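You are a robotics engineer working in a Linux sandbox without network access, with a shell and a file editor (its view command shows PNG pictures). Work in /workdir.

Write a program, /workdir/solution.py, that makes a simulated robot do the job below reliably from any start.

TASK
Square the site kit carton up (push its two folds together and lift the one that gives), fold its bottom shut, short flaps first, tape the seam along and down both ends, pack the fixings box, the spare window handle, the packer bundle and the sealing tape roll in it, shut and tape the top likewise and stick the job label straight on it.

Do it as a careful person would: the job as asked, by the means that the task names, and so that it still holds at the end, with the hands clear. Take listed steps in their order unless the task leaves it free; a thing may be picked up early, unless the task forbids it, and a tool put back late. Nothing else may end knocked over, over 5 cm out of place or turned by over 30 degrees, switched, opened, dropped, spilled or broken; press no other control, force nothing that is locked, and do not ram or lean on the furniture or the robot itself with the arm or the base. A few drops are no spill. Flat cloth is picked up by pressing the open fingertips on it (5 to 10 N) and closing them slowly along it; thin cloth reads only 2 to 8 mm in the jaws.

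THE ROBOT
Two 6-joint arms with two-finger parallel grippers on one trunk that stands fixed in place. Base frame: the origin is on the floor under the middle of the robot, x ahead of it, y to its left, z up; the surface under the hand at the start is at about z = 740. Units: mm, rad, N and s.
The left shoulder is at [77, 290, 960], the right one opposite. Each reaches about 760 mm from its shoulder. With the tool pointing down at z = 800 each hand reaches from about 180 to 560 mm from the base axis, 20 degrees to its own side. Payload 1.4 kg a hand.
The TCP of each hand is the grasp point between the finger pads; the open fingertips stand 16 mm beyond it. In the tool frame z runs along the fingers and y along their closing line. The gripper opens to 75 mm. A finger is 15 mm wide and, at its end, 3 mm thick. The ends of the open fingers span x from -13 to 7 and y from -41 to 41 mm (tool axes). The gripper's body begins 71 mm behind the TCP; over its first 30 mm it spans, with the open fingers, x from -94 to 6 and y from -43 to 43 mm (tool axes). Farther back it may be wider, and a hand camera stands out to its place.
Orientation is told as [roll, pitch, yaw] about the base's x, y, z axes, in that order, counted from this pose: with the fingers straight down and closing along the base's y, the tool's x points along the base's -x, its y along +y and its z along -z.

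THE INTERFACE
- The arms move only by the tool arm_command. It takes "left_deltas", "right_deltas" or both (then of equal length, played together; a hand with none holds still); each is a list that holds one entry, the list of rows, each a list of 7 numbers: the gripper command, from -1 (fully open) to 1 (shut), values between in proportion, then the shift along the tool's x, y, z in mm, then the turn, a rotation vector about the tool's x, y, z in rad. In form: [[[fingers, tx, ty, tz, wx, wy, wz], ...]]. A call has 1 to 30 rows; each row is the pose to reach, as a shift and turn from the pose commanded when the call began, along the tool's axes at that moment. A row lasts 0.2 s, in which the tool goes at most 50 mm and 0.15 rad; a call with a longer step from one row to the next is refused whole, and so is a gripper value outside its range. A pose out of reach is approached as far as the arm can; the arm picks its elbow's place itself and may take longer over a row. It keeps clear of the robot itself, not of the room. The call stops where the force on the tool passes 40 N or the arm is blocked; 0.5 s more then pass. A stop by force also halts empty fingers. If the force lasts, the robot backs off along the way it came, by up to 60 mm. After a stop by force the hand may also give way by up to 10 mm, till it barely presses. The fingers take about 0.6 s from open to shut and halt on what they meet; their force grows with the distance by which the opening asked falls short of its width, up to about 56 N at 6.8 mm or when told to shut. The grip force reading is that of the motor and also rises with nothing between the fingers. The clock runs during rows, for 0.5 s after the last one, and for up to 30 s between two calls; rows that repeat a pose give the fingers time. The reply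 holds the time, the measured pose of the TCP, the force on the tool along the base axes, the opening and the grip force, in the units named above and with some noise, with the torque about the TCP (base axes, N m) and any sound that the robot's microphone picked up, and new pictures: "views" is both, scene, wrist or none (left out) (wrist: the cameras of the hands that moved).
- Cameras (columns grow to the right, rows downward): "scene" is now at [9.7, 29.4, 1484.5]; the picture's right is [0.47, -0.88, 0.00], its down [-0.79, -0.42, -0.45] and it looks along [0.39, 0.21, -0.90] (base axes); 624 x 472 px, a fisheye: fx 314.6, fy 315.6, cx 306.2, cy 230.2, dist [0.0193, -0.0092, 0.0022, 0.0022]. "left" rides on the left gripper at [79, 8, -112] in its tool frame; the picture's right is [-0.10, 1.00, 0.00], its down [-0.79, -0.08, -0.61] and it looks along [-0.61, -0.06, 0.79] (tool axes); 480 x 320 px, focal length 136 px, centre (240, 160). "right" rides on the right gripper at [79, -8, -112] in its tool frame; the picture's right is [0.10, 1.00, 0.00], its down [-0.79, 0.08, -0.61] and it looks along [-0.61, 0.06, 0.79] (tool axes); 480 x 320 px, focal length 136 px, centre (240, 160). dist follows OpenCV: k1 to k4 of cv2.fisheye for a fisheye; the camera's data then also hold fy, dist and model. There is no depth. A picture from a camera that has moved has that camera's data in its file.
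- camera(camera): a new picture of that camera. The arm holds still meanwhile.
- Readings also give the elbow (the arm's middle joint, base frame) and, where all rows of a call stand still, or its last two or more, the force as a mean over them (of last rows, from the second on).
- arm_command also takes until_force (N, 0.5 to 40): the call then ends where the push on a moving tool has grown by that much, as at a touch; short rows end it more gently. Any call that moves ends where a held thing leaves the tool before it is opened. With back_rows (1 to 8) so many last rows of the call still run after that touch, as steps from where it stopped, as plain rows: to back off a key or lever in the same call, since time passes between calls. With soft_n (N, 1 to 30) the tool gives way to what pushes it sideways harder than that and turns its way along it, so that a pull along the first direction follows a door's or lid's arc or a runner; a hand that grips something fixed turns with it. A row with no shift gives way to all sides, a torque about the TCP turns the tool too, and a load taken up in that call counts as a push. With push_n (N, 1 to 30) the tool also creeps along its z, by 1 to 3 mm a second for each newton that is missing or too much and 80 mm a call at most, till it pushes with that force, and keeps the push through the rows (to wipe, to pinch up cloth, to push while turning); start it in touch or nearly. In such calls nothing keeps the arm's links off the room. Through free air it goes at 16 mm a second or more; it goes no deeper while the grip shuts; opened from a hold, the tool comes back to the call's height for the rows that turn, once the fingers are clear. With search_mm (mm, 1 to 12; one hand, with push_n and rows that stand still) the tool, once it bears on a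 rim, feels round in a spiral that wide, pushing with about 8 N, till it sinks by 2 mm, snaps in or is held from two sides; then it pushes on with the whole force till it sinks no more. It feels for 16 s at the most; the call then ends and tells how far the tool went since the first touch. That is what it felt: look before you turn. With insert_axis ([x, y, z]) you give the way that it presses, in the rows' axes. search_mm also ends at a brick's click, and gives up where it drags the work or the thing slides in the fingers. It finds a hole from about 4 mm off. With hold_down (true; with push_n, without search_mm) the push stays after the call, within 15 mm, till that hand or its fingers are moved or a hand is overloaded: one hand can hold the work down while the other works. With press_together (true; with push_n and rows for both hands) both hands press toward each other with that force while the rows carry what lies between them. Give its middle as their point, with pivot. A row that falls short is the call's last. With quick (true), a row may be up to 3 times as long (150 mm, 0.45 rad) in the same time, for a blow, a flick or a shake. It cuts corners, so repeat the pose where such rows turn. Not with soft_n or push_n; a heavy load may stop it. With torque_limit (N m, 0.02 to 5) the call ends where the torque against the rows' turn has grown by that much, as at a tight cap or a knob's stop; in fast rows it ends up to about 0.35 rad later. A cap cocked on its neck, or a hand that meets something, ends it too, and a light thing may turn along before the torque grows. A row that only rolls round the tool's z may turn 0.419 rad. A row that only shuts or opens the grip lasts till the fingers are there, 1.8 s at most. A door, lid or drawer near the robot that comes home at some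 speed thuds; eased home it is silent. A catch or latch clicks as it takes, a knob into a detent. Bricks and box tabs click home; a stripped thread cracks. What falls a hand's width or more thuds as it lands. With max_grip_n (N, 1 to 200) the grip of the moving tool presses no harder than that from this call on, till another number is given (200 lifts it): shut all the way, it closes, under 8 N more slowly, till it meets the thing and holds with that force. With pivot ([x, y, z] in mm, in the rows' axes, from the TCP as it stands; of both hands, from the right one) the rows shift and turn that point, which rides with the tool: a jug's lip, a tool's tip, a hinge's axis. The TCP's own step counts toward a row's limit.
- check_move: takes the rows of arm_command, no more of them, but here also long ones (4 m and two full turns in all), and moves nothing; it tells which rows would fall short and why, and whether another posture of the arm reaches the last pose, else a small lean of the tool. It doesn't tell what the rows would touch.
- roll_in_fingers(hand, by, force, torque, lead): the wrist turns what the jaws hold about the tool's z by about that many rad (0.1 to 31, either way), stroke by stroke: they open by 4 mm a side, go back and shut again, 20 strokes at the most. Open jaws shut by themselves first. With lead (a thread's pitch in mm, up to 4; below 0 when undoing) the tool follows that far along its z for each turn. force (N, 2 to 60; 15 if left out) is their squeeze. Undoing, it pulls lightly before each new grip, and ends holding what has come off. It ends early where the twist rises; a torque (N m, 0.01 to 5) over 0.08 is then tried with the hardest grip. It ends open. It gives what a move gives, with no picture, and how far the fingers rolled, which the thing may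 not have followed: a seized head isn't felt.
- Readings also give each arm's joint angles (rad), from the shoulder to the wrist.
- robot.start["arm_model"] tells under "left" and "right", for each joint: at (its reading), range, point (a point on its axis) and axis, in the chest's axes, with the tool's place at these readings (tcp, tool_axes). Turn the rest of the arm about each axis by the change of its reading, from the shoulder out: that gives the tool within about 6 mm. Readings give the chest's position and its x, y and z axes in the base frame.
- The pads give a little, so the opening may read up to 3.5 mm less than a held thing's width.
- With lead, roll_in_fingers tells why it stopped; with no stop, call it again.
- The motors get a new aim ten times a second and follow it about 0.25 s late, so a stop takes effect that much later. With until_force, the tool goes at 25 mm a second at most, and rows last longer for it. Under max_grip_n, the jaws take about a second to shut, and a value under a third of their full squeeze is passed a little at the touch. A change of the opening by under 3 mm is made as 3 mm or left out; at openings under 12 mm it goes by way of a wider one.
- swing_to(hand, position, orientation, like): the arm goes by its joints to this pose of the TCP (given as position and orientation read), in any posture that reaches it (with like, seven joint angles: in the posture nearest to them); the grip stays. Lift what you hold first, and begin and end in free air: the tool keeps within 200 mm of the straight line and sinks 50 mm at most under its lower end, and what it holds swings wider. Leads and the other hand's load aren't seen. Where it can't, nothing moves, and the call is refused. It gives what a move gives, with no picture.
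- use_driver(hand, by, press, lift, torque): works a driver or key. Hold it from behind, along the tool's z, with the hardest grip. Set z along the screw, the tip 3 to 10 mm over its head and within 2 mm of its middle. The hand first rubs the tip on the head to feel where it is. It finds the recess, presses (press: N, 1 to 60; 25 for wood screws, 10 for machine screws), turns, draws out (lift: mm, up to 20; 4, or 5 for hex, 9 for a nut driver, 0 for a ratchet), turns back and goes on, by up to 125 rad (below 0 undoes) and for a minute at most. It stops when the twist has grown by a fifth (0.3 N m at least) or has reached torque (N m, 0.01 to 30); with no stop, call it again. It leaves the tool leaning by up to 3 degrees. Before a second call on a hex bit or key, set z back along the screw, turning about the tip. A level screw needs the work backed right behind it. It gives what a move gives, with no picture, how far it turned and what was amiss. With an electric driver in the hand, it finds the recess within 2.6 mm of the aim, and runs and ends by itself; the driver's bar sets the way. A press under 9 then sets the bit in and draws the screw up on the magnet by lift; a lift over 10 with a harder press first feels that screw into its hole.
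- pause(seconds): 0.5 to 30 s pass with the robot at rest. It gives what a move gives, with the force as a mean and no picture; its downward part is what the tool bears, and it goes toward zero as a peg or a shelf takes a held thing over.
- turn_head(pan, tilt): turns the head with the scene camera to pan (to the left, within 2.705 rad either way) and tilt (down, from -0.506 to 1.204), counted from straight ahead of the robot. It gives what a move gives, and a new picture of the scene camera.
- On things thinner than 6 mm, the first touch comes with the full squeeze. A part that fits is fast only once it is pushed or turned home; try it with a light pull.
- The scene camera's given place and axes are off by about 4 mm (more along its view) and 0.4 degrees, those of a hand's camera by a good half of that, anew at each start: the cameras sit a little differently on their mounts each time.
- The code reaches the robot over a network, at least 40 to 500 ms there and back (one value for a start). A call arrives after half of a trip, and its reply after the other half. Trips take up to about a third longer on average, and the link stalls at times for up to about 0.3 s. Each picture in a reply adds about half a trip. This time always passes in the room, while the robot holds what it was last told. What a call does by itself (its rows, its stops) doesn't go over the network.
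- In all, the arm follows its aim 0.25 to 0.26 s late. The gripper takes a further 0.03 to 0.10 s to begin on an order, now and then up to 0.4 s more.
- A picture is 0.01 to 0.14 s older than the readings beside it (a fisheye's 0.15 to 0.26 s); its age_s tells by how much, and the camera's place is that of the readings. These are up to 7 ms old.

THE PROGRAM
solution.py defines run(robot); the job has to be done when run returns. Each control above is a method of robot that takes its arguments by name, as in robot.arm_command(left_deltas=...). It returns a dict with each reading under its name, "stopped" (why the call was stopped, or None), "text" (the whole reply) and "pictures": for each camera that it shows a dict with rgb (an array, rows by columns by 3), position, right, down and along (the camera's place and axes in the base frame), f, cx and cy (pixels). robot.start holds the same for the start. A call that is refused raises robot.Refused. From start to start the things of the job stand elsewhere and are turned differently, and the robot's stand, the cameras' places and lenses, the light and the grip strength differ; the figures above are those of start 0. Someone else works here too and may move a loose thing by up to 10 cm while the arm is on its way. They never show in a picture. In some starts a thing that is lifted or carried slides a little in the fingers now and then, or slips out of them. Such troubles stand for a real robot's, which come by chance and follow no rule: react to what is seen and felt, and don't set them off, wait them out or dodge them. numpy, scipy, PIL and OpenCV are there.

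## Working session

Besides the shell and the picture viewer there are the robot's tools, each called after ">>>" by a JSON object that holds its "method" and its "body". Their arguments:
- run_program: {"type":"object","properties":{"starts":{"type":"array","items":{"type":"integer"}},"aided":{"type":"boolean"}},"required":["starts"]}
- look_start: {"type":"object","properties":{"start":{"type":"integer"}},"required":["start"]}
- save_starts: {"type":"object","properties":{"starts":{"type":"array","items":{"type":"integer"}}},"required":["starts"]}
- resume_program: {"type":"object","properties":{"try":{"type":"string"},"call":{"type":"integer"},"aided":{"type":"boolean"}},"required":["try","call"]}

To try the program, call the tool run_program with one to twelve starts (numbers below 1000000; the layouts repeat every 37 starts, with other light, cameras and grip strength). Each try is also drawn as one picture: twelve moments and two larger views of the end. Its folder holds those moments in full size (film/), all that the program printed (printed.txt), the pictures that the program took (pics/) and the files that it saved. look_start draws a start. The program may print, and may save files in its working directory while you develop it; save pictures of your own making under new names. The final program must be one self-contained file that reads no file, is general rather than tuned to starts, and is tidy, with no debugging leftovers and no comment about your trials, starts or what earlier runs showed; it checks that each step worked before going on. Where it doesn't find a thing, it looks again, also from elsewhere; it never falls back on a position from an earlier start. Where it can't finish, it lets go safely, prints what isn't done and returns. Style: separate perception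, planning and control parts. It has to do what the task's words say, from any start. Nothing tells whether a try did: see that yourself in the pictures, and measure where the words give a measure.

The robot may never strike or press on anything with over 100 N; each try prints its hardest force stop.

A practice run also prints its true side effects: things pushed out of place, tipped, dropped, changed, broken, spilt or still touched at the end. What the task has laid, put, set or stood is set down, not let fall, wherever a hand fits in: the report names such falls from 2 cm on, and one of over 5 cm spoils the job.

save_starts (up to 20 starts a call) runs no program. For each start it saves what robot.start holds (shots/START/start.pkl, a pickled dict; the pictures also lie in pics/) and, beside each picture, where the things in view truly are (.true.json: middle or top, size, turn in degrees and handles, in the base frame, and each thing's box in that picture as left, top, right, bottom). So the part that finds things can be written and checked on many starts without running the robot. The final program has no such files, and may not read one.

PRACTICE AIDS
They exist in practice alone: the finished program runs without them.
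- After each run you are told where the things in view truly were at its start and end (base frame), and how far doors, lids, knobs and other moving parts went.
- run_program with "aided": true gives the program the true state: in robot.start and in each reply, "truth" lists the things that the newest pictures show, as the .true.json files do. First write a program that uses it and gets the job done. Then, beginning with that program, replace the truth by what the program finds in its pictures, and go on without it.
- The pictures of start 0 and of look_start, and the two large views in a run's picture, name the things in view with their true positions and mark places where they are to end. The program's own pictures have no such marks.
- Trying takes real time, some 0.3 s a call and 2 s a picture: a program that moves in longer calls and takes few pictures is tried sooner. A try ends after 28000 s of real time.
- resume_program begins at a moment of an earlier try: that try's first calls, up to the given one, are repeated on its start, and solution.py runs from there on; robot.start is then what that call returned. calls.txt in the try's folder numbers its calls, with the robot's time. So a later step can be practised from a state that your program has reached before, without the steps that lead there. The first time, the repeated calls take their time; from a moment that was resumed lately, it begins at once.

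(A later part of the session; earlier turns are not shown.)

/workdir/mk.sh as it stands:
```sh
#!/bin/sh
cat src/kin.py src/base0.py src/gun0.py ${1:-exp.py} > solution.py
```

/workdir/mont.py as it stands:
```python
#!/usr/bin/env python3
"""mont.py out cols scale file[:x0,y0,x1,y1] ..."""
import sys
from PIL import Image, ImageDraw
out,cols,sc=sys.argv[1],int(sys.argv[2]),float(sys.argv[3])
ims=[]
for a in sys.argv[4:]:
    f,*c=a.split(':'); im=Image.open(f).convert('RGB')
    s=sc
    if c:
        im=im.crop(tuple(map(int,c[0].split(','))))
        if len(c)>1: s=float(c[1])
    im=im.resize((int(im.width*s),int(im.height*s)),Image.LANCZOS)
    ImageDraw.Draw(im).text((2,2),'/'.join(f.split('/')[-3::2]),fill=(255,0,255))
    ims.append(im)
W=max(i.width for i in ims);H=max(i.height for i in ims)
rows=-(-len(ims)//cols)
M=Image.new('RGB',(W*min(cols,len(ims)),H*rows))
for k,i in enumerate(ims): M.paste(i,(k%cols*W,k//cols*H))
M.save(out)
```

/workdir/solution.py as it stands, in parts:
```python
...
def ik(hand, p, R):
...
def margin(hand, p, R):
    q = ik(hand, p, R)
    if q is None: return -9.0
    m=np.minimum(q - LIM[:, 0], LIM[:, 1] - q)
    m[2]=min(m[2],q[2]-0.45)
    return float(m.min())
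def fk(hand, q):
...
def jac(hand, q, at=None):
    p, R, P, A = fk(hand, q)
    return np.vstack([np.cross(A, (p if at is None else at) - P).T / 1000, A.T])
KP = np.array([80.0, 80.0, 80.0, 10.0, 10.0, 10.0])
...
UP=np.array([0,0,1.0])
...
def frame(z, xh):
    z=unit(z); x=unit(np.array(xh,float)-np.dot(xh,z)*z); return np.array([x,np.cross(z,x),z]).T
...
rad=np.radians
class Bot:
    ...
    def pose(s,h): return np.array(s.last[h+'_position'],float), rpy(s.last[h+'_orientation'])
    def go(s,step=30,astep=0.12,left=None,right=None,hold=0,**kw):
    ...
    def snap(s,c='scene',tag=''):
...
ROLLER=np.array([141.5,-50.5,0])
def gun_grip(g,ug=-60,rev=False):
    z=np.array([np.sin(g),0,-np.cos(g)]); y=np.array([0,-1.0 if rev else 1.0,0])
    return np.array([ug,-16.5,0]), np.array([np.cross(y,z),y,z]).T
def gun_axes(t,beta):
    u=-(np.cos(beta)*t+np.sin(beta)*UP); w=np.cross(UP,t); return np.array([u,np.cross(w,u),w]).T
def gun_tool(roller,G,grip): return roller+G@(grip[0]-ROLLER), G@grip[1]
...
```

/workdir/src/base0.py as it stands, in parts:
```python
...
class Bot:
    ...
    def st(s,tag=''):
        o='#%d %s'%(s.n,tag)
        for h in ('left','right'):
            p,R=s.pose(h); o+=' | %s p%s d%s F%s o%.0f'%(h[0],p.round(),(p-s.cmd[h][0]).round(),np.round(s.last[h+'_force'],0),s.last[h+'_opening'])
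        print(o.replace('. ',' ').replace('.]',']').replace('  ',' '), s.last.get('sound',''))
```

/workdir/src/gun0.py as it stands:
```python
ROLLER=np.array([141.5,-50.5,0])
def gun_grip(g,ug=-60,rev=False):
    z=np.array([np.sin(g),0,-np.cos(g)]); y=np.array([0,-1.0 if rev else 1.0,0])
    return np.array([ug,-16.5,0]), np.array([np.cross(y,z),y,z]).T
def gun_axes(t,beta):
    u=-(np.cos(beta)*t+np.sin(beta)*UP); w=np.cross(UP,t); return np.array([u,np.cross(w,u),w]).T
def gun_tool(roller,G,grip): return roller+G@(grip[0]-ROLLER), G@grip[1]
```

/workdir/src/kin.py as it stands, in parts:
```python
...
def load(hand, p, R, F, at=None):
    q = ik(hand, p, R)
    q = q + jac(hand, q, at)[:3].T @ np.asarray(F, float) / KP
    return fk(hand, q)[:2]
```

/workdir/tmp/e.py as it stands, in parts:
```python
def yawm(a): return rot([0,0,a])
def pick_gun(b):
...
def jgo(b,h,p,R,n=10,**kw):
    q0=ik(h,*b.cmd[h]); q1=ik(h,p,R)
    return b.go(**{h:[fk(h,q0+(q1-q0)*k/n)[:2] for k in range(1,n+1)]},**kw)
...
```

View /workdir/tmp/m.png

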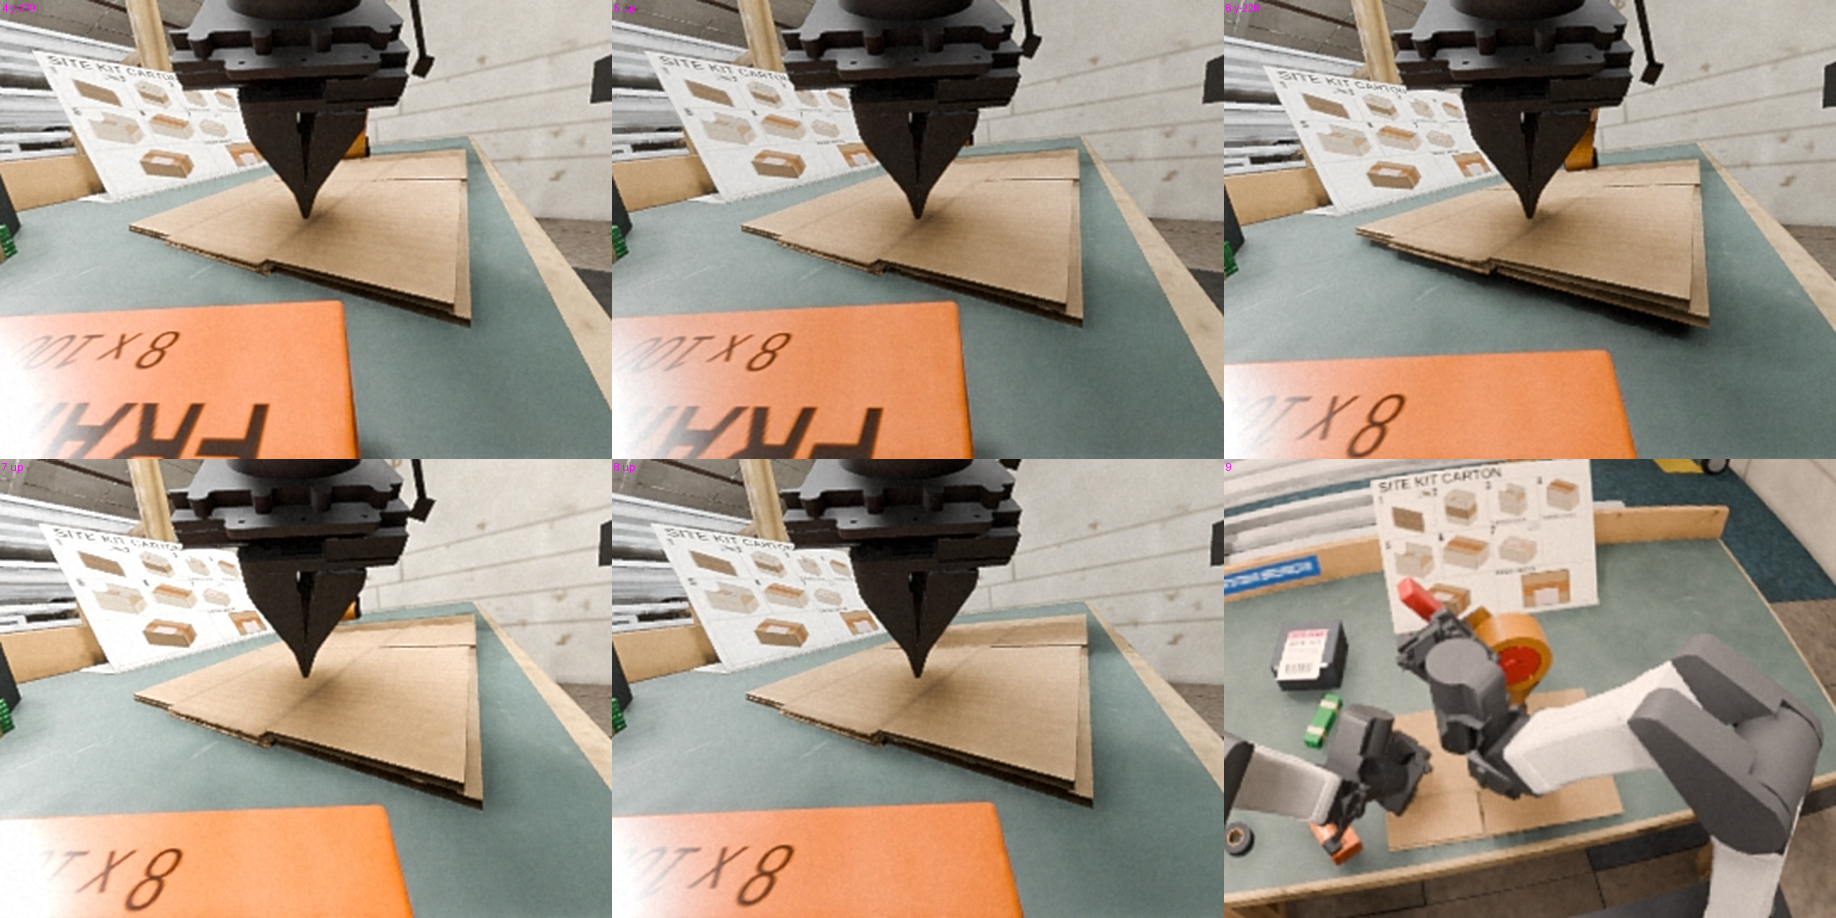

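```bash
cd /workdir && cat > exp.py <<'EOF'
def lookpose(T,z,d,xh=None):
    R=frame(z,-UP if xh is None else xh); return np.array(T,float)-d*R[:,2]-60*R[:,0],R
def run(robot):
    b=Bot(robot)
    g2=pick_gun(b)
    t=np.array([0,1.0,0])
    def gt(roller,beta,F=0*UP):
        G=gun_axes(t,rad(beta)); p,R=gun_tool(np.array(roller,float),G,g2); q=ik('right',p,R)
        tau=jac('right',q,roller+G@([15,0,0]-ROLLER))[:3].T@(5*UP)+jac('right',q,roller)[:3].T@F
        return fk('right',q+tau/KP)[:2]
    def roller():
        p,R=b.pose('right'); G=R@g2[1].T; return p+G@(ROLLER-g2[0]),np.degrees(np.arctan2(-G[2,0],-G[:,0]@t)),G[:,2]
    def rep(tag):
        print('#%d'%b.n,tag,*roller(),np.round(b.last['right_force']),b.last['right_opening'],b.last['stopped'] or '')
    robot.turn_head(pan=-0.2,tilt=1.0)
    jgo(b,'right',*gt(np.array([540,-380,840.]),50)); rep('above')
    jgo(b,'left',*lookpose([540,-200,750],[0.35,-0.6,-0.7],230))
    for F,be,P,L in ((8,40,(540,-400,752),60),(8,40,(572,-280,762),70),(8,20,(540,-280,762),50)):
        P=np.array(P,float)
        b.go(right=gt(P+40*UP,be),step=15)
        b.go(right=gt(P,be,-F*UP),step=4,hold=3); rep('down')
        b.go(right=gt(P+L*t,be,-F*UP),step=3); rep('y'); b.snap('left','y')
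        b.go(right=gt(P+(L+10)*t+40*UP,be),step=5); rep('up'); b.snap('left','up')
    b.snap()
EOF
cat exp_gunpick.py exp.py > tmp/e.py; ./mk.sh tmp/e.py; python3 - <<'EOF'
exec(open('/workdir/solution.py').read())
for rev in (0,1):
 for be in (20,40,60,80):
  print(rev,be,[round(margin('right',*gun_tool(np.array([x,0,760.]),gun_axes(np.array([-1.0,0,0]),rad(be)),gun_grip(0,-52,rev))),2) for x in (500,450,400)])
print(margin('left',*lookpose([540,-200,750],[0.35,-0.6,-0.7],230)))
EOF
```

```text
0 20 [-0.21, -0.39, -0.59]
0 40 [-0.21, -0.21, -0.32]
0 60 [-0.56, -0.56, -0.56]
0 80 [-0.91, -0.91, -0.91]
1 20 [-0.42, -0.63, -0.88]
1 40 [0.01, -0.12, -0.27]
1 60 [0.33, 0.25, 0.17]
1 80 [0.26, 0.3, 0.35]
0.6496332665738114
```

>>> {"method": "run_program", "body": {"starts": [3], "aided": true}}

```text
start 3: the program ran to its end; ended at 91 s after 41 calls; force stops 0; side effects: site gun is still touched; picture: runs/017_start3/film.png
truly, at the start (base frame, mm): fixings box middle [391.0, 160.0, 756.0], turned 27.0 degrees; site kit carton inside top [413.0, -34.0, 818.0], turned -91.0 degrees; spare window handle middle [500.0, 365.0, 749.0], turned 68.0 degrees; packer bundle middle [597.0, 163.0, 752.0], turned 154.0 degrees; sealing tape roll middle [398.0, 319.0, 750.0], turned -102.0 degrees; job label middle [707.0, 185.0, 815.0], turned -100.0 degrees; site kit carton front bottom flap middle [369.0, -33.0, 742.0], turned to 0.0 degrees (shut 90.0, open 0.0); site kit carton left bottom flap middle [373.0, 2.0, 748.0], turned to 0.0 degrees (shut 90.0, open 0.0); site kit carton back bottom flap middle [367.0, -183.0, 751.0], turned to 0.0 degrees (shut 90.0, open 0.0); site kit carton left wall middle [456.0, 1.0, 748.0], turned to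 2.0 degrees (shut 90.0, open 0.0); site kit carton back wall middle [453.0, -184.0, 751.0], turned to 178.0 degrees (shut 90.0, open 0.0); site kit carton front top flap middle [541.0, -35.0, 742.0], turned to 0.0 degrees (shut 90.0, open 0.0); site kit carton left top flap middle [538.0, 0.0, 748.0], turned to 0.0 degrees (shut 90.0, open 0.0); site kit carton back top flap middle [540.0, -185.0, 751.0], turned to 0.0 degrees (shut 90.0, open 0.0)
truly, at the end (base frame, mm): fixings box middle [391.0, 160.0, 756.0], turned 27.0 degrees; site kit carton inside top [410.0, -31.0, 820.0], turned -90.0 degrees; spare window handle middle [500.0, 365.0, 749.0], turned 68.0 degrees; packer bundle middle [597.0, 163.0, 752.0], turned 154.0 degrees; red tape gun middle [539.0, -185.0, 850.0], turned -95.0 degrees; site kit carton back top flap middle [539.0, -179.0, 750.0], turned to 0.3 degrees (shut 90.0, open 0.0); site kit carton back wall middle [453.0, -180.0, 750.0], turned to 178.0 degrees (shut 90.0, open 0.0); site kit carton front top flap middle [538.0, -29.0, 743.0], turned to -0.0 degrees (shut 90.0, open 0.0); site kit carton left top flap middle [534.0, 6.0, 750.0], turned to 0.0 degrees (shut 90.0, open 0.0); site kit carton left wall middle [452.0, 5.0, 750.0], turned to 2.0 degrees (shut 90.0, open 0.0); site kit carton back bottom flap middle [367.0, -181.0, 750.0], turned to 0.0 degrees (shut 90.0, open 0.0); site kit carton front bottom flap middle [366.0, -31.0, 743.0], turned to -0.0 degrees (shut 90.0, open 0.0); site kit carton left bottom flap middle [369.0, 5.0, 750.0], turned to 0.0 degrees (shut 90.0, open 0.0); leaflet middle [885.0, -191.0, 873.0], turned -89.0 degrees; label feeder middle [732.0, 181.0, 777.0], turned -100.0 degrees
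truly, parts that move: site kit carton front bottom flap turns from 90 (shut) to 0 (open) degrees: 0 at the start, 0 to 0 on the way, -0 at the end; site kit carton left bottom flap turns from 90 (shut) to 0 (open) degrees: 0 at the start, 0 to 0 on the way, 0 at the end; site kit carton back bottom flap turns from 90 (shut) to 0 (open) degrees: 0 at the start, 0 to 0 on the way, 0 at the end; site kit carton left wall turns from 90 (shut) to 0 (open) degrees: 2 at the start, 2 to 2 on the way, 2 at the end; site kit carton back wall turns from 90 (shut) to 0 (open) degrees: 178 at the start, 178 to 178 on the way, 178 at the end; site kit carton front top flap turns from 90 (shut) to 0 (open) degrees: 0 at the start, 0 to 0 on the way, -0 at the end; site kit carton left top flap turns from 90 (shut) to 0 (open) degrees: 0 at the start, 0 to 0 on the way, 0 at the end; site kit carton back top flap turns from 90 (shut) to 0 (open) degrees: 0 at the start, 0 to 0.3 on the way, 0.3 at the end
-3 5] F[-0 -0 2] o22 
#9  [scene] in[413. -34. 818.]/-91
[ 401. -449.  769.] 43.0
[-0.68  0.4   1.74  0.99  1.57  1.71]
#12 rev [right] in[413. -34. 818.]/-91
#14 gripped | l p[ 298 380 1000] d[-2 0 0] F[-0 -1 0] o75 | r p[ 379 -500 770] d[ 5 -4 6] F[-1 0 2] o22 
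#15 held [right] in[413. -34. 818.]/-91
#16 lifted | l p[ 299 381 1000] d[-1 1 0] F[ 0 -1 0] o75 | r p[ 378 -496 914] d[ -6 -4 -19] F[-0 1 -6] o22 
#18 above [ 547.47 -379.77  844.59] 50.08477170686882 [-1.   -0.   -0.02] [ 3. -0. -7.] 21.7 
#22 down [ 533.39 -397.37  744.58] 41.20180638027847 [-1.    0.    0.02] [-2. -1.  4.] 21.7 
#23 y [ 530.47 -343.98  743.25] 40.5825519882471 [-1.    0.01  0.03] [-2. -1.  4.] 21.7 
#24 y [left] in[413. -33. 819.]/-91 lw=2
#25 up [ 539.68 -330.6   787.35] 39.878007211912646 [-1.   -0.01  0.  ] [-1. -0. -6.] 21.7 
#26 up [left] in[413. -33. 819.]/-91 lw=2
   NOTE right hand out of reach, approached as far as the arm can row 3 (row 3: the arm would meet the other arm; short by 5.0 mm and 0.0 rad)
#28 down [ 547.07 -304.44  742.93] 42.71275094248732 [-1.    0.02  0.02] [-3. -4.  2.] 21.7 
   NOTE right hand out of reach, approached as far as the arm can row 5 (row 5: the arm would meet the other arm; short by 5.0 mm and 0.0 rad)
#29 y [ 547.89 -303.21  742.47] 42.60760883169836 [-1.    0.03  0.02] [-2. -6.  3.] 21.7 
#30 y [left] in[413. -33. 819.]/-91 lw=2
   NOTE right hand out of reach, approached as far as the arm can row 3 (row 3: the arm would meet the other arm; short by 6.0 mm and 0.0 rad)
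#31 up [ 547.91 -303.55  743.29] 42.55326629101874 [-1.    0.04  0.02] [-0. -6. -0.] 21.7 
#32 up [left] in[413. -33. 819.]/-91 lw=2
   NOTE right hand out of reach, approached as far as the arm can row 4 (row 4: joint 4 at its end (1 is at the shoulder); short by 8.0 mm and 0.035 rad)
   NOTE right hand out of reach, approached as far as the arm can row 11 (row 11: joint 4 at its end (1 is at the shoulder); short by 6.0 mm and 0.0 rad)
#34 down [ 527.52 -340.41  738.54] 28.198090085031403 [-1.    0.01  0.02] [-0. -0.  6.] 22.0 
#35 y [ 521.96 -296.08  737.54] 27.529934546120696 [-1.    0.02  0.05] [-2. -3.  6.] 22.0 
#36 y [left] in[410. -33. 820.]/-89 lw=2
   NOTE right hand out of reach, approached as far as the arm can row 7 (row 7: the arm would meet the other arm; short by 8.0 mm and 0.017 rad)
#37 up [ 518.89 -295.4   739.97] 26.683640258247 [-1.    0.02  0.08] [ 0. -1. -1.] 22.0 
#38 up [left] in[410. -31. 820.]/-90 lw=2
#39  [scene] in[410. -31. 820.]/-90 lw=2
```

```bash
cd /workdir && rm -f tmp/m.png && ./sheet.py 017 3 1.7 4-10
```

```text
(no output)
```

View /workdir/tmp/m.png

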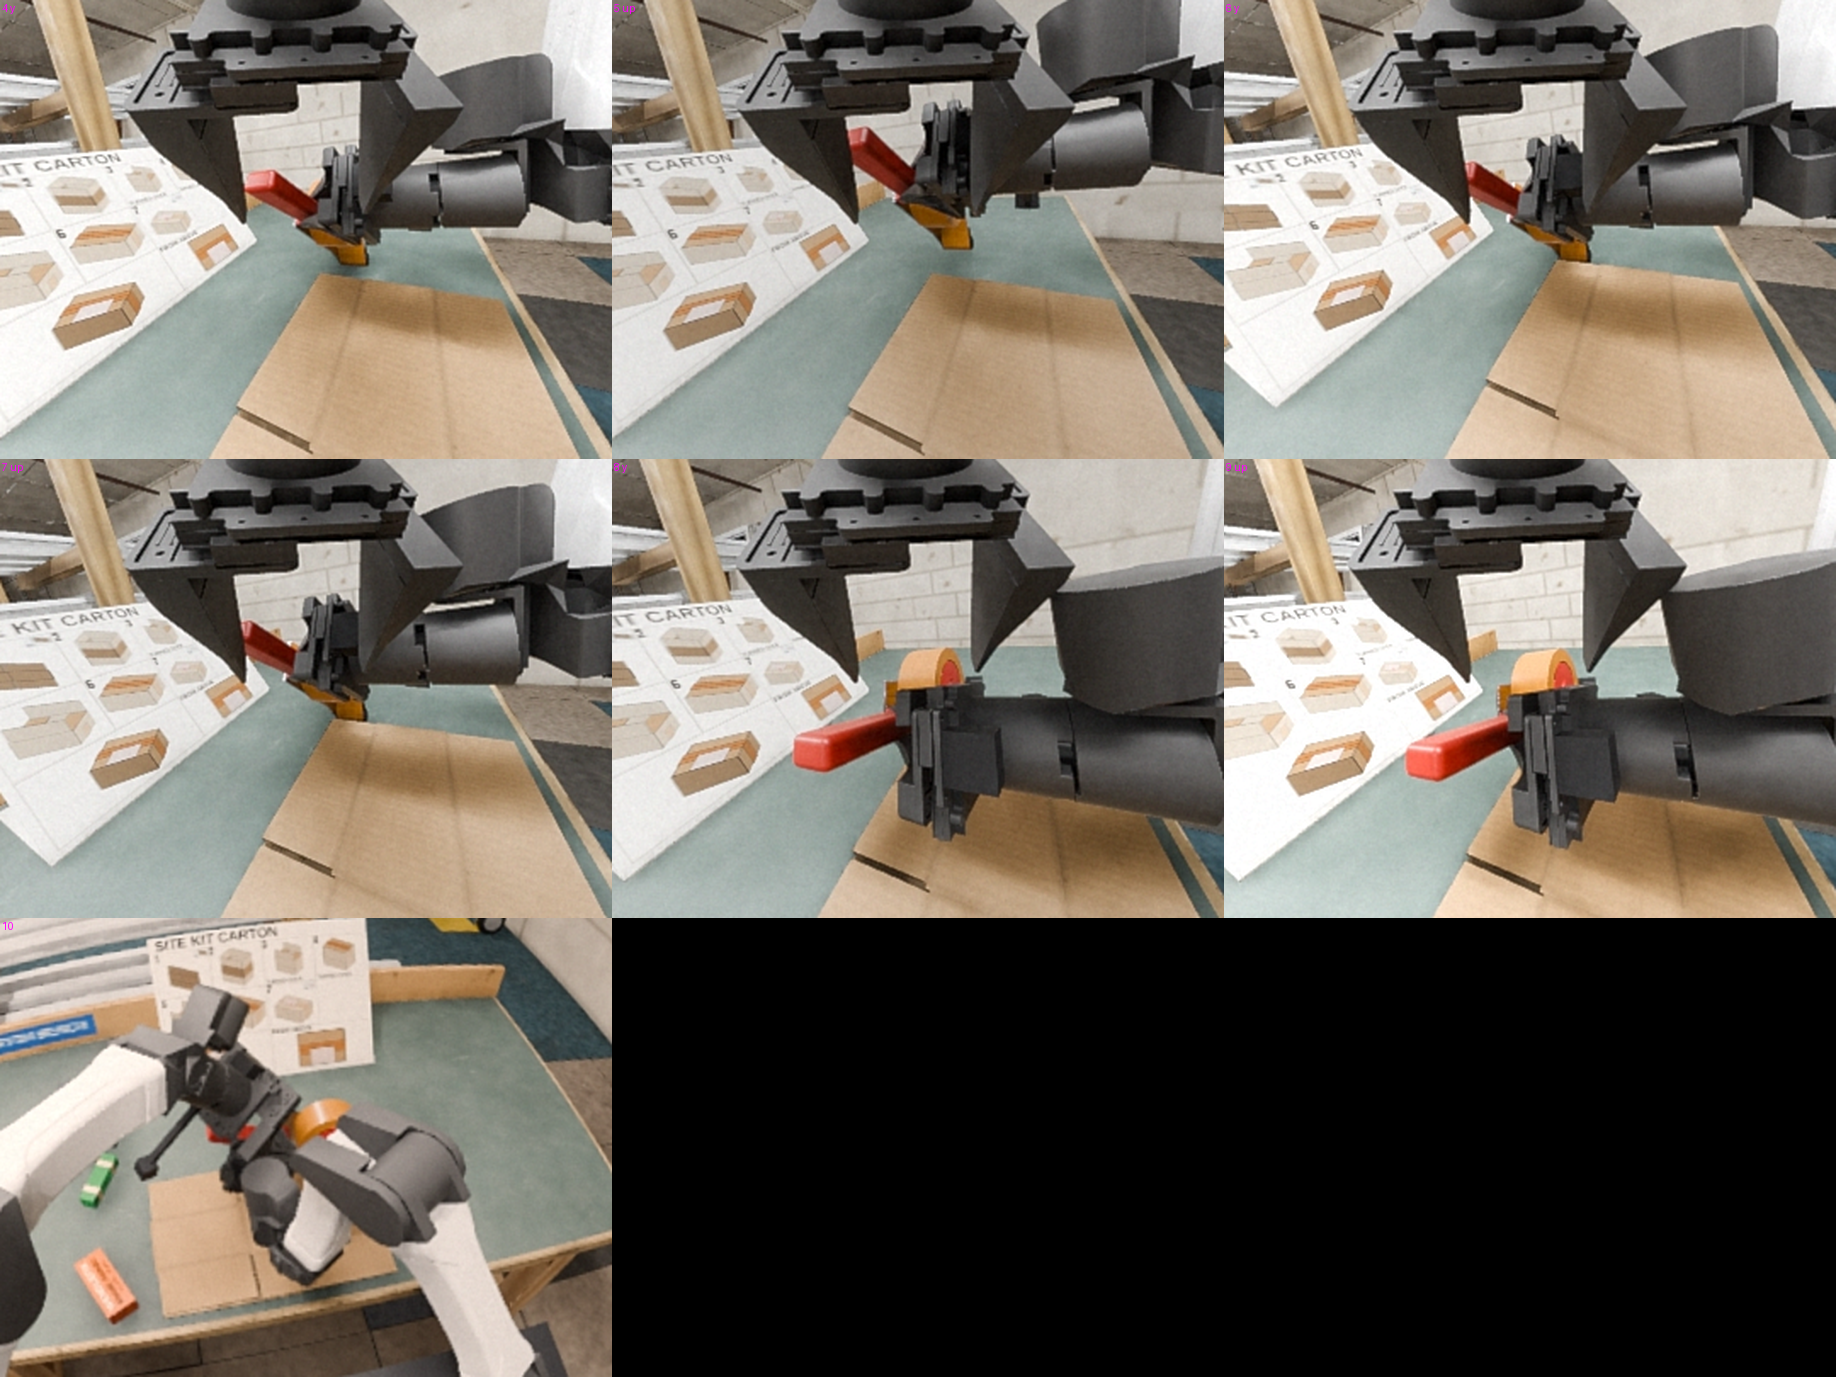

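```bash
cd /workdir && cat > exp.py <<'EOF'
def lookpose(T,z,d,xh=None):
    R=frame(z,-UP if xh is None else xh); return np.array(T,float)-d*R[:,2]-60*R[:,0],R
def run(robot):
    b=Bot(robot)
    g2=pick_gun(b)
    t=np.array([0,1.0,0])
    def gt(roller,beta,F=0*UP):
        G=gun_axes(t,rad(beta)); p,R=gun_tool(np.array(roller,float),G,g2); q=ik('right',p,R)
        tau=jac('right',q,roller+G@([15,0,0]-ROLLER))[:3].T@(5*UP)+jac('right',q,roller)[:3].T@F
        return fk('right',q+tau/KP)[:2]
    def roller():
        p,R=b.pose('right'); G=R@g2[1].T; return p+G@(ROLLER-g2[0]),np.degrees(np.arctan2(-G[2,0],-G[:,0]@t)),G[:,2]
    def rep(tag):
        print('#%d'%b.n,tag,*roller(),np.round(b.last['right_force']),b.last['right_opening'],b.last['stopped'] or '')
    robot.turn_head(pan=-0.1,tilt=1.0)
    jgo(b,'left',*lookpose([540,-200,750],[0.3,-0.75,-0.5],480))
    jgo(b,'right',*gt(np.array([572,-280,840.]),50)); rep('above')
    for F,be,P,L,t in ((8,50,(568,-280,762),80,np.array([0,1.0,0])),(8,55,(470,0,762),90,np.array([-1.0,0,0]))):
        P=np.array(P,float)
        jgo(b,'right',*gt(P+50*UP,be))
        b.go(right=gt(P,be,-F*UP),step=4,hold=3); rep('down')
        b.go(right=gt(P+L*t,be,-F*UP),step=3); rep('y'); b.snap('left','y'); b.snap()
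        b.go(right=gt(P+(L+10)*t+40*UP,be),step=5); rep('up'); b.snap('left','up'); b.snap()
EOF
cat exp_gunpick.py exp.py > tmp/e.py; ./mk.sh tmp/e.py; python3 - <<'EOF'
exec(open('/workdir/solution.py').read())
print(lookpose([540,-200,750],[0.3,-0.75,-0.5],480),margin('left',*lookpose([540,-200,750],[0.3,-0.75,-0.5],480)))
EOF
```

```text
(array([ 400.15,  149.63, 1053.65]), array([[-0.2 ,  0.93,  0.32],
       [ 0.49,  0.37, -0.79],
       [-0.85,  0.  , -0.53]])) 0.7037610362696094
```

>>> {"method": "run_program", "body": {"starts": [3], "aided": true}}

```text
start 3: the program ran to its end; ended at 97 s after 39 calls; force stops 0; side effects: site gun is still touched; picture: runs/018_start3/film.png
truly, at the start (base frame, mm): fixings box middle [391.0, 160.0, 756.0], turned 27.0 degrees; site kit carton inside top [413.0, -34.0, 818.0], turned -91.0 degrees; spare window handle middle [500.0, 365.0, 749.0], turned 68.0 degrees; packer bundle middle [597.0, 163.0, 752.0], turned 154.0 degrees; sealing tape roll middle [398.0, 319.0, 750.0], turned -102.0 degrees; job label middle [707.0, 185.0, 815.0], turned -100.0 degrees; site kit carton front bottom flap middle [369.0, -33.0, 742.0], turned to 0.0 degrees (shut 90.0, open 0.0); site kit carton left bottom flap middle [373.0, 2.0, 748.0], turned to 0.0 degrees (shut 90.0, open 0.0); site kit carton back bottom flap middle [367.0, -183.0, 751.0], turned to 0.0 degrees (shut 90.0, open 0.0); site kit carton left wall middle [456.0, 1.0, 748.0], turned to 2.0 degrees (shut 90.0, open 0.0); site kit carton back wall middle [453.0, -184.0, 751.0], turned to 178.0 degrees (shut 90.0, open 0.0); site kit carton front top flap middle [541.0, -35.0, 742.0], turned to 0.0 degrees (shut 90.0, open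 0.0); site kit carton left top flap middle [538.0, 0.0, 748.0], turned to 0.0 degrees (shut 90.0, open 0.0); site kit carton back top flap middle [540.0, -185.0, 751.0], turned to 0.0 degrees (shut 90.0, open 0.0)
truly, at the end (base frame, mm): fixings box middle [391.0, 160.0, 756.0], turned 27.0 degrees; site kit carton inside top [409.0, -37.0, 818.0], turned -89.0 degrees; spare window handle middle [500.0, 365.0, 749.0], turned 68.0 degrees; packer bundle middle [597.0, 163.0, 752.0], turned 154.0 degrees; sealing tape roll middle [398.0, 319.0, 750.0], turned -102.0 degrees; job label middle [707.0, 185.0, 815.0], turned -100.0 degrees; red tape gun middle [336.0, -5.0, 941.0], turned -5.0 degrees; site kit carton left bottom flap middle [368.0, -3.0, 748.0], turned to 0.4 degrees (shut 90.0, open 0.0); site kit carton front bottom flap middle [365.0, -38.0, 742.0], turned to 0.0 degrees (shut 90.0, open 0.0); site kit carton left wall middle [451.0, -1.0, 748.0], turned to 2.0 degrees (shut 90.0, open 0.0); site kit carton back bottom flap middle [369.0, -188.0, 751.0], turned to 0.0 degrees (shut 90.0, open 0.0); site kit carton left top flap middle [533.0, 1.0, 748.0], turned to 0.0 degrees (shut 90.0, open 0.0); site kit carton back wall middle [455.0, -186.0, 751.0], turned to 178.0 degrees (shut 90.0, open 0.0); site kit carton back top flap middle [541.0, -184.0, 751.0], turned to 0.4 degrees (shut 90.0, open 0.0); label feeder middle [732.0, 181.0, 777.0], turned -100.0 degrees
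truly, parts that move: site kit carton front bottom flap turns from 90 (shut) to 0 (open) degrees: 0 at the start, 0 to 0 on the way, 0 at the end; site kit carton left bottom flap turns from 90 (shut) to 0 (open) degrees: 0 at the start, 0 to 0.4 on the way, 0.4 at the end; site kit carton back bottom flap turns from 90 (shut) to 0 (open) degrees: 0 at the start, 0 to 0 on the way, 0 at the end; site kit carton left wall turns from 90 (shut) to 0 (open) degrees: 2 at the start, 2 to 2 on the way, 2 at the end; site kit carton back wall turns from 90 (shut) to 0 (open) degrees: 178 at the start, 178 to 178 on the way, 178 at the end; site kit carton front top flap turns from 90 (shut) to 0 (open) degrees: 0 at the start, 0 to 0 on the way, 0 at the end; site kit carton left top flap turns from 90 (shut) to 0 (open) degrees: 0 at the start, 0 to 0 on the way, 0 at the end; site kit carton back top flap turns from 90 (shut) to 0 (open) degrees: 0 at the start, 0 to 0.5 on the way, 0.4 at the end
#2  [scene] in[413. -34. 818.]/-91 lw=2
[ 494. -465.  769.] 3.0
#5 gripped | l p[ 297 379 1000] d[-3 -1 -0] F[-2 -2 -1] o75 | r p[ 433 -488 770] d[ 3 -3 6] F[1 0 3] o22 
turn to 40.079734830498644
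#6 turned | l p[ 297 379 1000] d[-3 -1 0] F[-2 -1 -1] o75 | r p[ 364 -512 768] d[-1 -3 4] F[-0 0 2] o22 
#9  [scene] in[413. -34. 818.]/-91
[ 401. -447.  769.] 42.0
[-0.67  0.39  1.76  0.99  1.57  1.74]
#12 rev [right] in[413. -34. 818.]/-91
#14 gripped | l p[ 298 380 1000] d[-2 -0 0] F[-1 -1 -0] o75 | r p[ 376 -498 770] d[ 3 -4 6] F[-1 0 2] o22 
#15 held [right] in[413. -34. 818.]/-91
#16 lifted | l p[ 298 380 1000] d[-2 -0 0] F[-2 -0 -1] o75 | r p[ 375 -494 914] d[ -8 -4 -19] F[ 0 -1 -5] o22 
#19 above [ 580.67 -276.15  852.24] 50.848775273981104 [-1.   -0.01 -0.03] [ 2.  0. -4.] 21.7 
#22 down [ 559.45 -278.92  752.84] 50.72900589151342 [-1.    0.    0.03] [-1. -0.  3.] 21.7 
#23 y [ 557.76 -210.15  753.71] 49.25658441142361 [-1.    0.01  0.04] [-1. -1.  2.] 21.7 
#24 y [left] in[410. -40. 822.]/-89 lw=2
#25  [scene] in[410. -40. 822.]/-89 lw=2
#26 up [ 569.42 -189.41  795.1 ] 50.477726086169426 [-1. -0. -0.] [ 0. -0. -5.] 21.7 
#27 up [left] in[409. -37. 818.]/-89 lw=2
#28  [scene] in[409. -37. 818.]/-89 lw=2
#31 down [461.63   0.06 760.04] 56.379051680299874 [ 0. -1.  0.] [-2. -1.  6.] 21.7 
#32 y [385.6   -0.39 761.73] 54.43102491967597 [-0. -1. -0.] [ 3. -0.  2.] 21.7 
#33 y [left] in[409. -37. 818.]/-89 lw=2
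#34  [scene] lw=2
#35 up [371.34  -0.26 800.72] 54.77476745427893 [-0. -1. -0.] [-1. -2. -4.] 21.7 
#36 up [left] in[409. -37. 818.]/-89 lw=2
#37  [scene] in[409. -37. 818.]/-89 lw=2
```

```bash
cd /workdir && rm -f tmp/m.png && ./sheet.py 018 4 1.35 4-11
```

```text
(no output)
```

View /workdir/tmp/m.png

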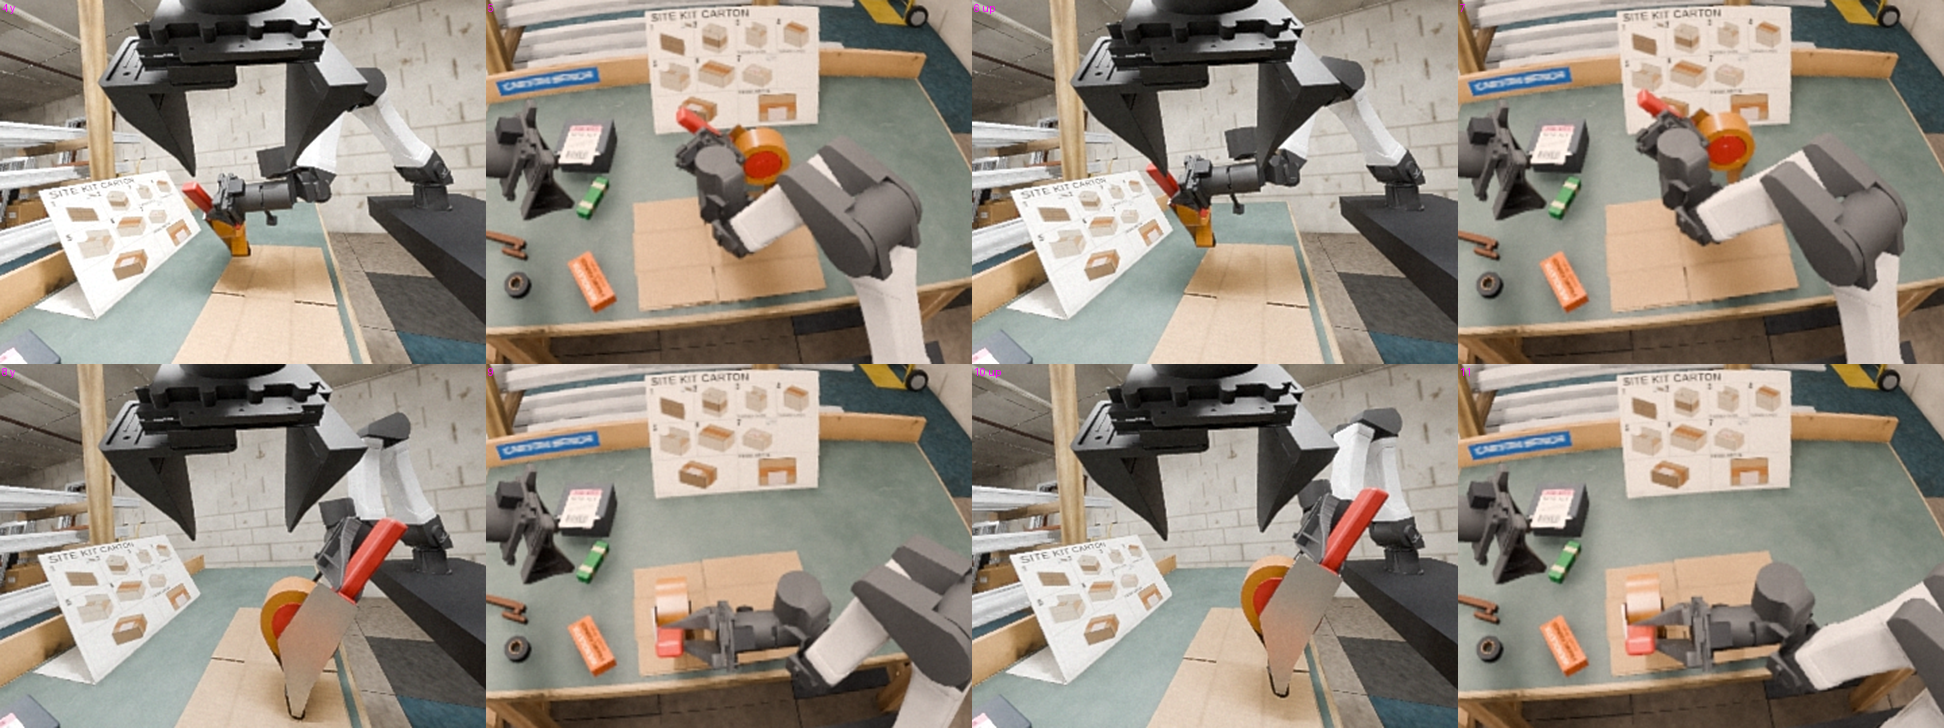

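```bash
cd /workdir && rm -f tmp/m.png && ./mont.py tmp/m.png 4 1.0 runs/005_start1/pics/0{02,04,06,08,09,12}_right.png runs/006_start1/pics/0{11,13,18,20,23,25}_right.png
```

```text
(no output)
```

View /workdir/tmp/m.png

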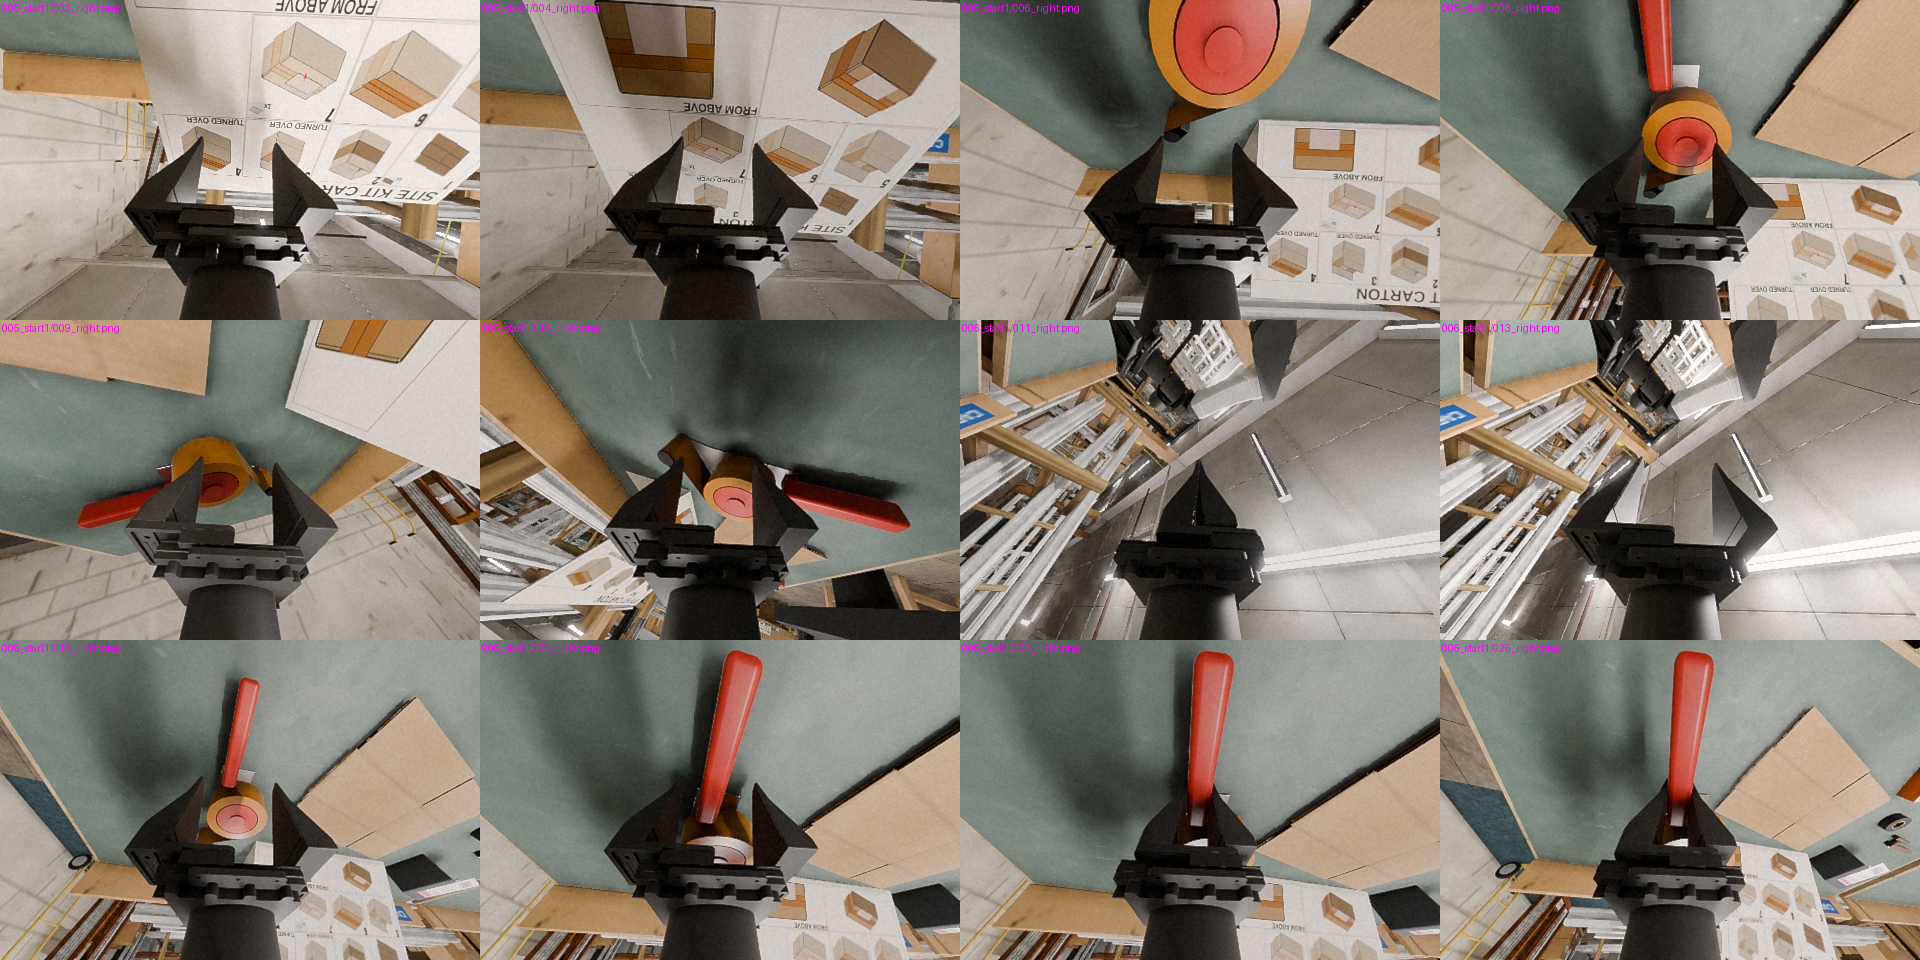

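```bash
cd /workdir && cat > exp.py <<'EOF'
def run(robot):
    b=Bot(robot)
    g2=pick_gun(b)
    G=yawm(rad(90)); P=np.array([430,0,880.])
    p,R=gun_tool(P,G,g2); jgo(b,'right',*load('right',p,R,5*UP,P+G@([15,0,0]-ROLLER)))
    for z,xh,d in (([0,0,-1],[-0.6,-0.8,0],140),([0,0,-1],[-0.6,-0.8,0],85),([0,-0.5,-1],[-0.6,-0.8,0],80),([0.5,-0.4,-1],[-0.6,-0.8,0],80),([0.5,-0.8,-0.5],[0,0,-1],80)):
        R=frame(z,xh); cam=P-d*R[:,2]; p=cam-R@[85,8,-112]
        jgo(b,'left',p-60*R[:,2],R); b.go(left=(p,R)); b.snap('left'); b.st(); b.go(left=(p-60*R[:,2],R))
EOF
cat exp_gunpick.py exp.py > tmp/e.py; ./mk.sh tmp/e.py
```

```text
(no output)
```

>>> {"method": "run_program", "body": {"starts": [3], "aided": true}}

```text
start 3: the program crashed; ended at 40 s after 18 calls; force stops 0; side effects: site gun is still touched; picture: runs/019_start3/film.png
truly, at the start (base frame, mm): fixings box middle [391.0, 160.0, 756.0], turned 27.0 degrees; site kit carton inside top [413.0, -34.0, 818.0], turned -91.0 degrees; spare window handle middle [500.0, 365.0, 749.0], turned 68.0 degrees; packer bundle middle [597.0, 163.0, 752.0], turned 154.0 degrees; sealing tape roll middle [398.0, 319.0, 750.0], turned -102.0 degrees; job label middle [707.0, 185.0, 815.0], turned -100.0 degrees; site kit carton front bottom flap middle [369.0, -33.0, 742.0], turned to 0.0 degrees (shut 90.0, open 0.0); site kit carton left bottom flap middle [373.0, 2.0, 748.0], turned to 0.0 degrees (shut 90.0, open 0.0); site kit carton back bottom flap middle [367.0, -183.0, 751.0], turned to 0.0 degrees (shut 90.0, open 0.0); site kit carton left wall middle [456.0, 1.0, 748.0], turned to 2.0 degrees (shut 90.0, open 0.0); site kit carton back wall middle [453.0, -184.0, 751.0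], turned to 178.0 degrees (shut 90.0, open 0.0); site kit carton front top flap middle [541.0, -35.0, 742.0], turned to 0.0 degrees (shut 90.0, open 0.0); site kit carton left top flap middle [538.0, 0.0, 748.0], turned to 0.0 degrees (shut 90.0, open 0.0); site kit carton back top flap middle [540.0, -185.0, 751.0], turned to 0.0 degrees (shut 90.0, open 0.0)
truly, at the end (base frame, mm): fixings box middle [391.0, 160.0, 756.0], turned 27.0 degrees; site kit carton inside top [413.0, -34.0, 818.0], turned -91.0 degrees; spare window handle middle [500.0, 365.0, 749.0], turned 68.0 degrees; packer bundle middle [597.0, 163.0, 752.0], turned 154.0 degrees; sealing tape roll middle [398.0, 319.0, 750.0], turned -102.0 degrees; job label middle [707.0, 185.0, 815.0], turned -100.0 degrees; red tape gun middle [376.0, -153.0, 879.0], turned 93.0 degrees; site kit carton back bottom flap middle [367.0, -183.0, 751.0], turned to 0.0 degrees (shut 90.0, open 0.0); site kit carton back wall middle [453.0, -184.0, 751.0], turned to 178.0 degrees (shut 90.0, open 0.0); site kit carton back top flap middle [540.0, -185.0, 751.0], turned to 0.0 degrees (shut 90.0, open 0.0); site kit carton front bottom flap middle [369.0, -33.0, 742.0], turned to 0.0 degrees (shut 90.0, open 0.0); site kit carton left bottom flap middle [373.0, 2.0, 748.0], turned to 0.0 degrees (shut 90.0, open 0.0); site kit carton left wall middle [456.0, 1.0, 748.0], turned to 2.0 degrees (shut 90.0, open 0.0); site kit carton front top flap middle [541.0, -35.0, 742.0], turned to 0.0 degrees (shut 90.0, open 0.0); site kit carton left top flap middle [538.0, 0.0, 748.0], turned to 0.0 degrees (shut 90.0, open 0.0)
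truly, parts that move: site kit carton front bottom flap turns from 90 (shut) to 0 (open) degrees: 0 at the start, 0 to 0 on the way, 0 at the end; site kit carton left bottom flap turns from 90 (shut) to 0 (open) degrees: 0 at the start, 0 to 0 on the way, 0 at the end; site kit carton back bottom flap turns from 90 (shut) to 0 (open) degrees: 0 at the start, 0 to 0 on the way, 0 at the end; site kit carton left wall turns from 90 (shut) to 0 (open) degrees: 2 at the start, 2 to 2 on the way, 2 at the end; site kit carton back wall turns from 90 (shut) to 0 (open) degrees: 178 at the start, 178 to 178 on the way, 178 at the end; site kit carton front top flap turns from 90 (shut) to 0 (open) degrees: 0 at the start, 0 to 0 on the way, 0 at the end; site kit carton left top flap turns from 90 (shut) to 0 (open) degrees: 0 at the start, 0 to 0 on the way, 0 at the end; site kit carton back top flap turns from 90 (shut) to 0 (open) degrees: 0 at the start, 0 to 0 on the way, 0 at the end
#2  [scene] in[413. -34. 818.]/-91 lw=2
[ 494. -465.  769.] 3.0
#5 gripped | l p[ 297 379 1000] d[-3 -1 -0] F[-2 -0 -0] o75 | r p[ 434 -486 770] d[ 4 -2 6] F[-1 -0 1] o22 
turn to 40.079734830498644
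#6 turned | l p[ 298 380 1000] d[-2 -0 0] F[-1 -0 -1] o75 | r p[ 364 -512 768] d[-0 -3 4] F[ 0 -1 3] o22 
#9  [scene] in[413. -34. 818.]/-91
[ 401. -447.  769.] 43.0
[-0.67  0.4   1.75  0.99  1.57  1.72]
#12 rev [right] in[413. -34. 818.]/-91
#14 gripped | l p[ 298 380 1000] d[-2 -0 0] F[-1 -1 -0] o75 | r p[ 379 -500 771] d[ 4 -5 7] F[-1 1 2] o22 
#15 held [right] in[413. -34. 818.]/-91
#16 lifted | l p[ 298 380 1000] d[-2 -0 0] F[-1 -0 -1] o75 | r p[ 376 -494 914] d[ -8 -4 -19] F[ 0 -1 -5] o22 
Traceback (most recent call last):
  File "solution.py", line 168, in run
    jgo(b,'left',p-60*R[:,2],R); b.go(left=(p,R)); b.snap('left'); b.st(); b.go(left=(p-60*R[:,2],R))
    ~~~^^^^^^^^^^^^^^^^^^^^^^^^
  File "solution.py", line 160, in jgo
    return b.go(**{h:[fk(h,q0+(q1-q0)*k/n)[:2] for k in range(1,n+1)]},**kw)
                               ~~^~~
TypeError: unsupported operand type(s) for -: 'NoneType' and 'float'
```

```bash
cd /workdir && cat > exp.py <<'EOF'
P=np.array([380,20,850.])
VIEWS=(([0,0,-1],[-0.6,-0.8,0],120),([0,0,-1],[-0.6,-0.8,0],80),([0,-0.5,-1],[-0.6,-0.8,0],75),([0.5,-0.4,-1],[-0.6,-0.8,0],75),([0.5,-0.8,-0.5],[0,0,-1],75))
def run(robot):
    b=Bot(robot)
    g2=pick_gun(b)
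    G=yawm(rad(90))
    p,R=gun_tool(P,G,g2); jgo(b,'right',*load('right',p,R,5*UP,P+G@([15,0,0]-ROLLER)))
    for z,xh,d in VIEWS:
        R=frame(z,xh); cam=P-d*R[:,2]; p=cam-R@[85,8,-112]
        jgo(b,'left',p-40*R[:,2],R); b.go(left=(p,R)); b.snap('left'); b.st(); b.go(left=(p-40*R[:,2],R))
EOF
cat exp_gunpick.py exp.py > tmp/e.py; ./mk.sh tmp/e.py;python3 - <<'EOF'
exec(open('/workdir/solution.py').read())
for z,xh,d in VIEWS:
    R=frame(z,xh); cam=P-d*R[:,2]; p=cam-R@[85,8,-112]; print(p,margin('left',p,R),margin('left',p-40*R[:,2],R))
EOF
```

```text
[437.4  83.2 858. ] 0.43512785813759214 0.29428597579376237
[437.4  83.2 818. ] 0.5638634262716384 0.43512785813759214
[440.75  57.11 790.08] 0.8244207083226462 0.8585496338118559
[452.58  71.02 821.95] 0.7153958700668182 0.7308543174952906
[411.64 -45.72 907.78] 0.9304708207562711 0.819520160395057
```

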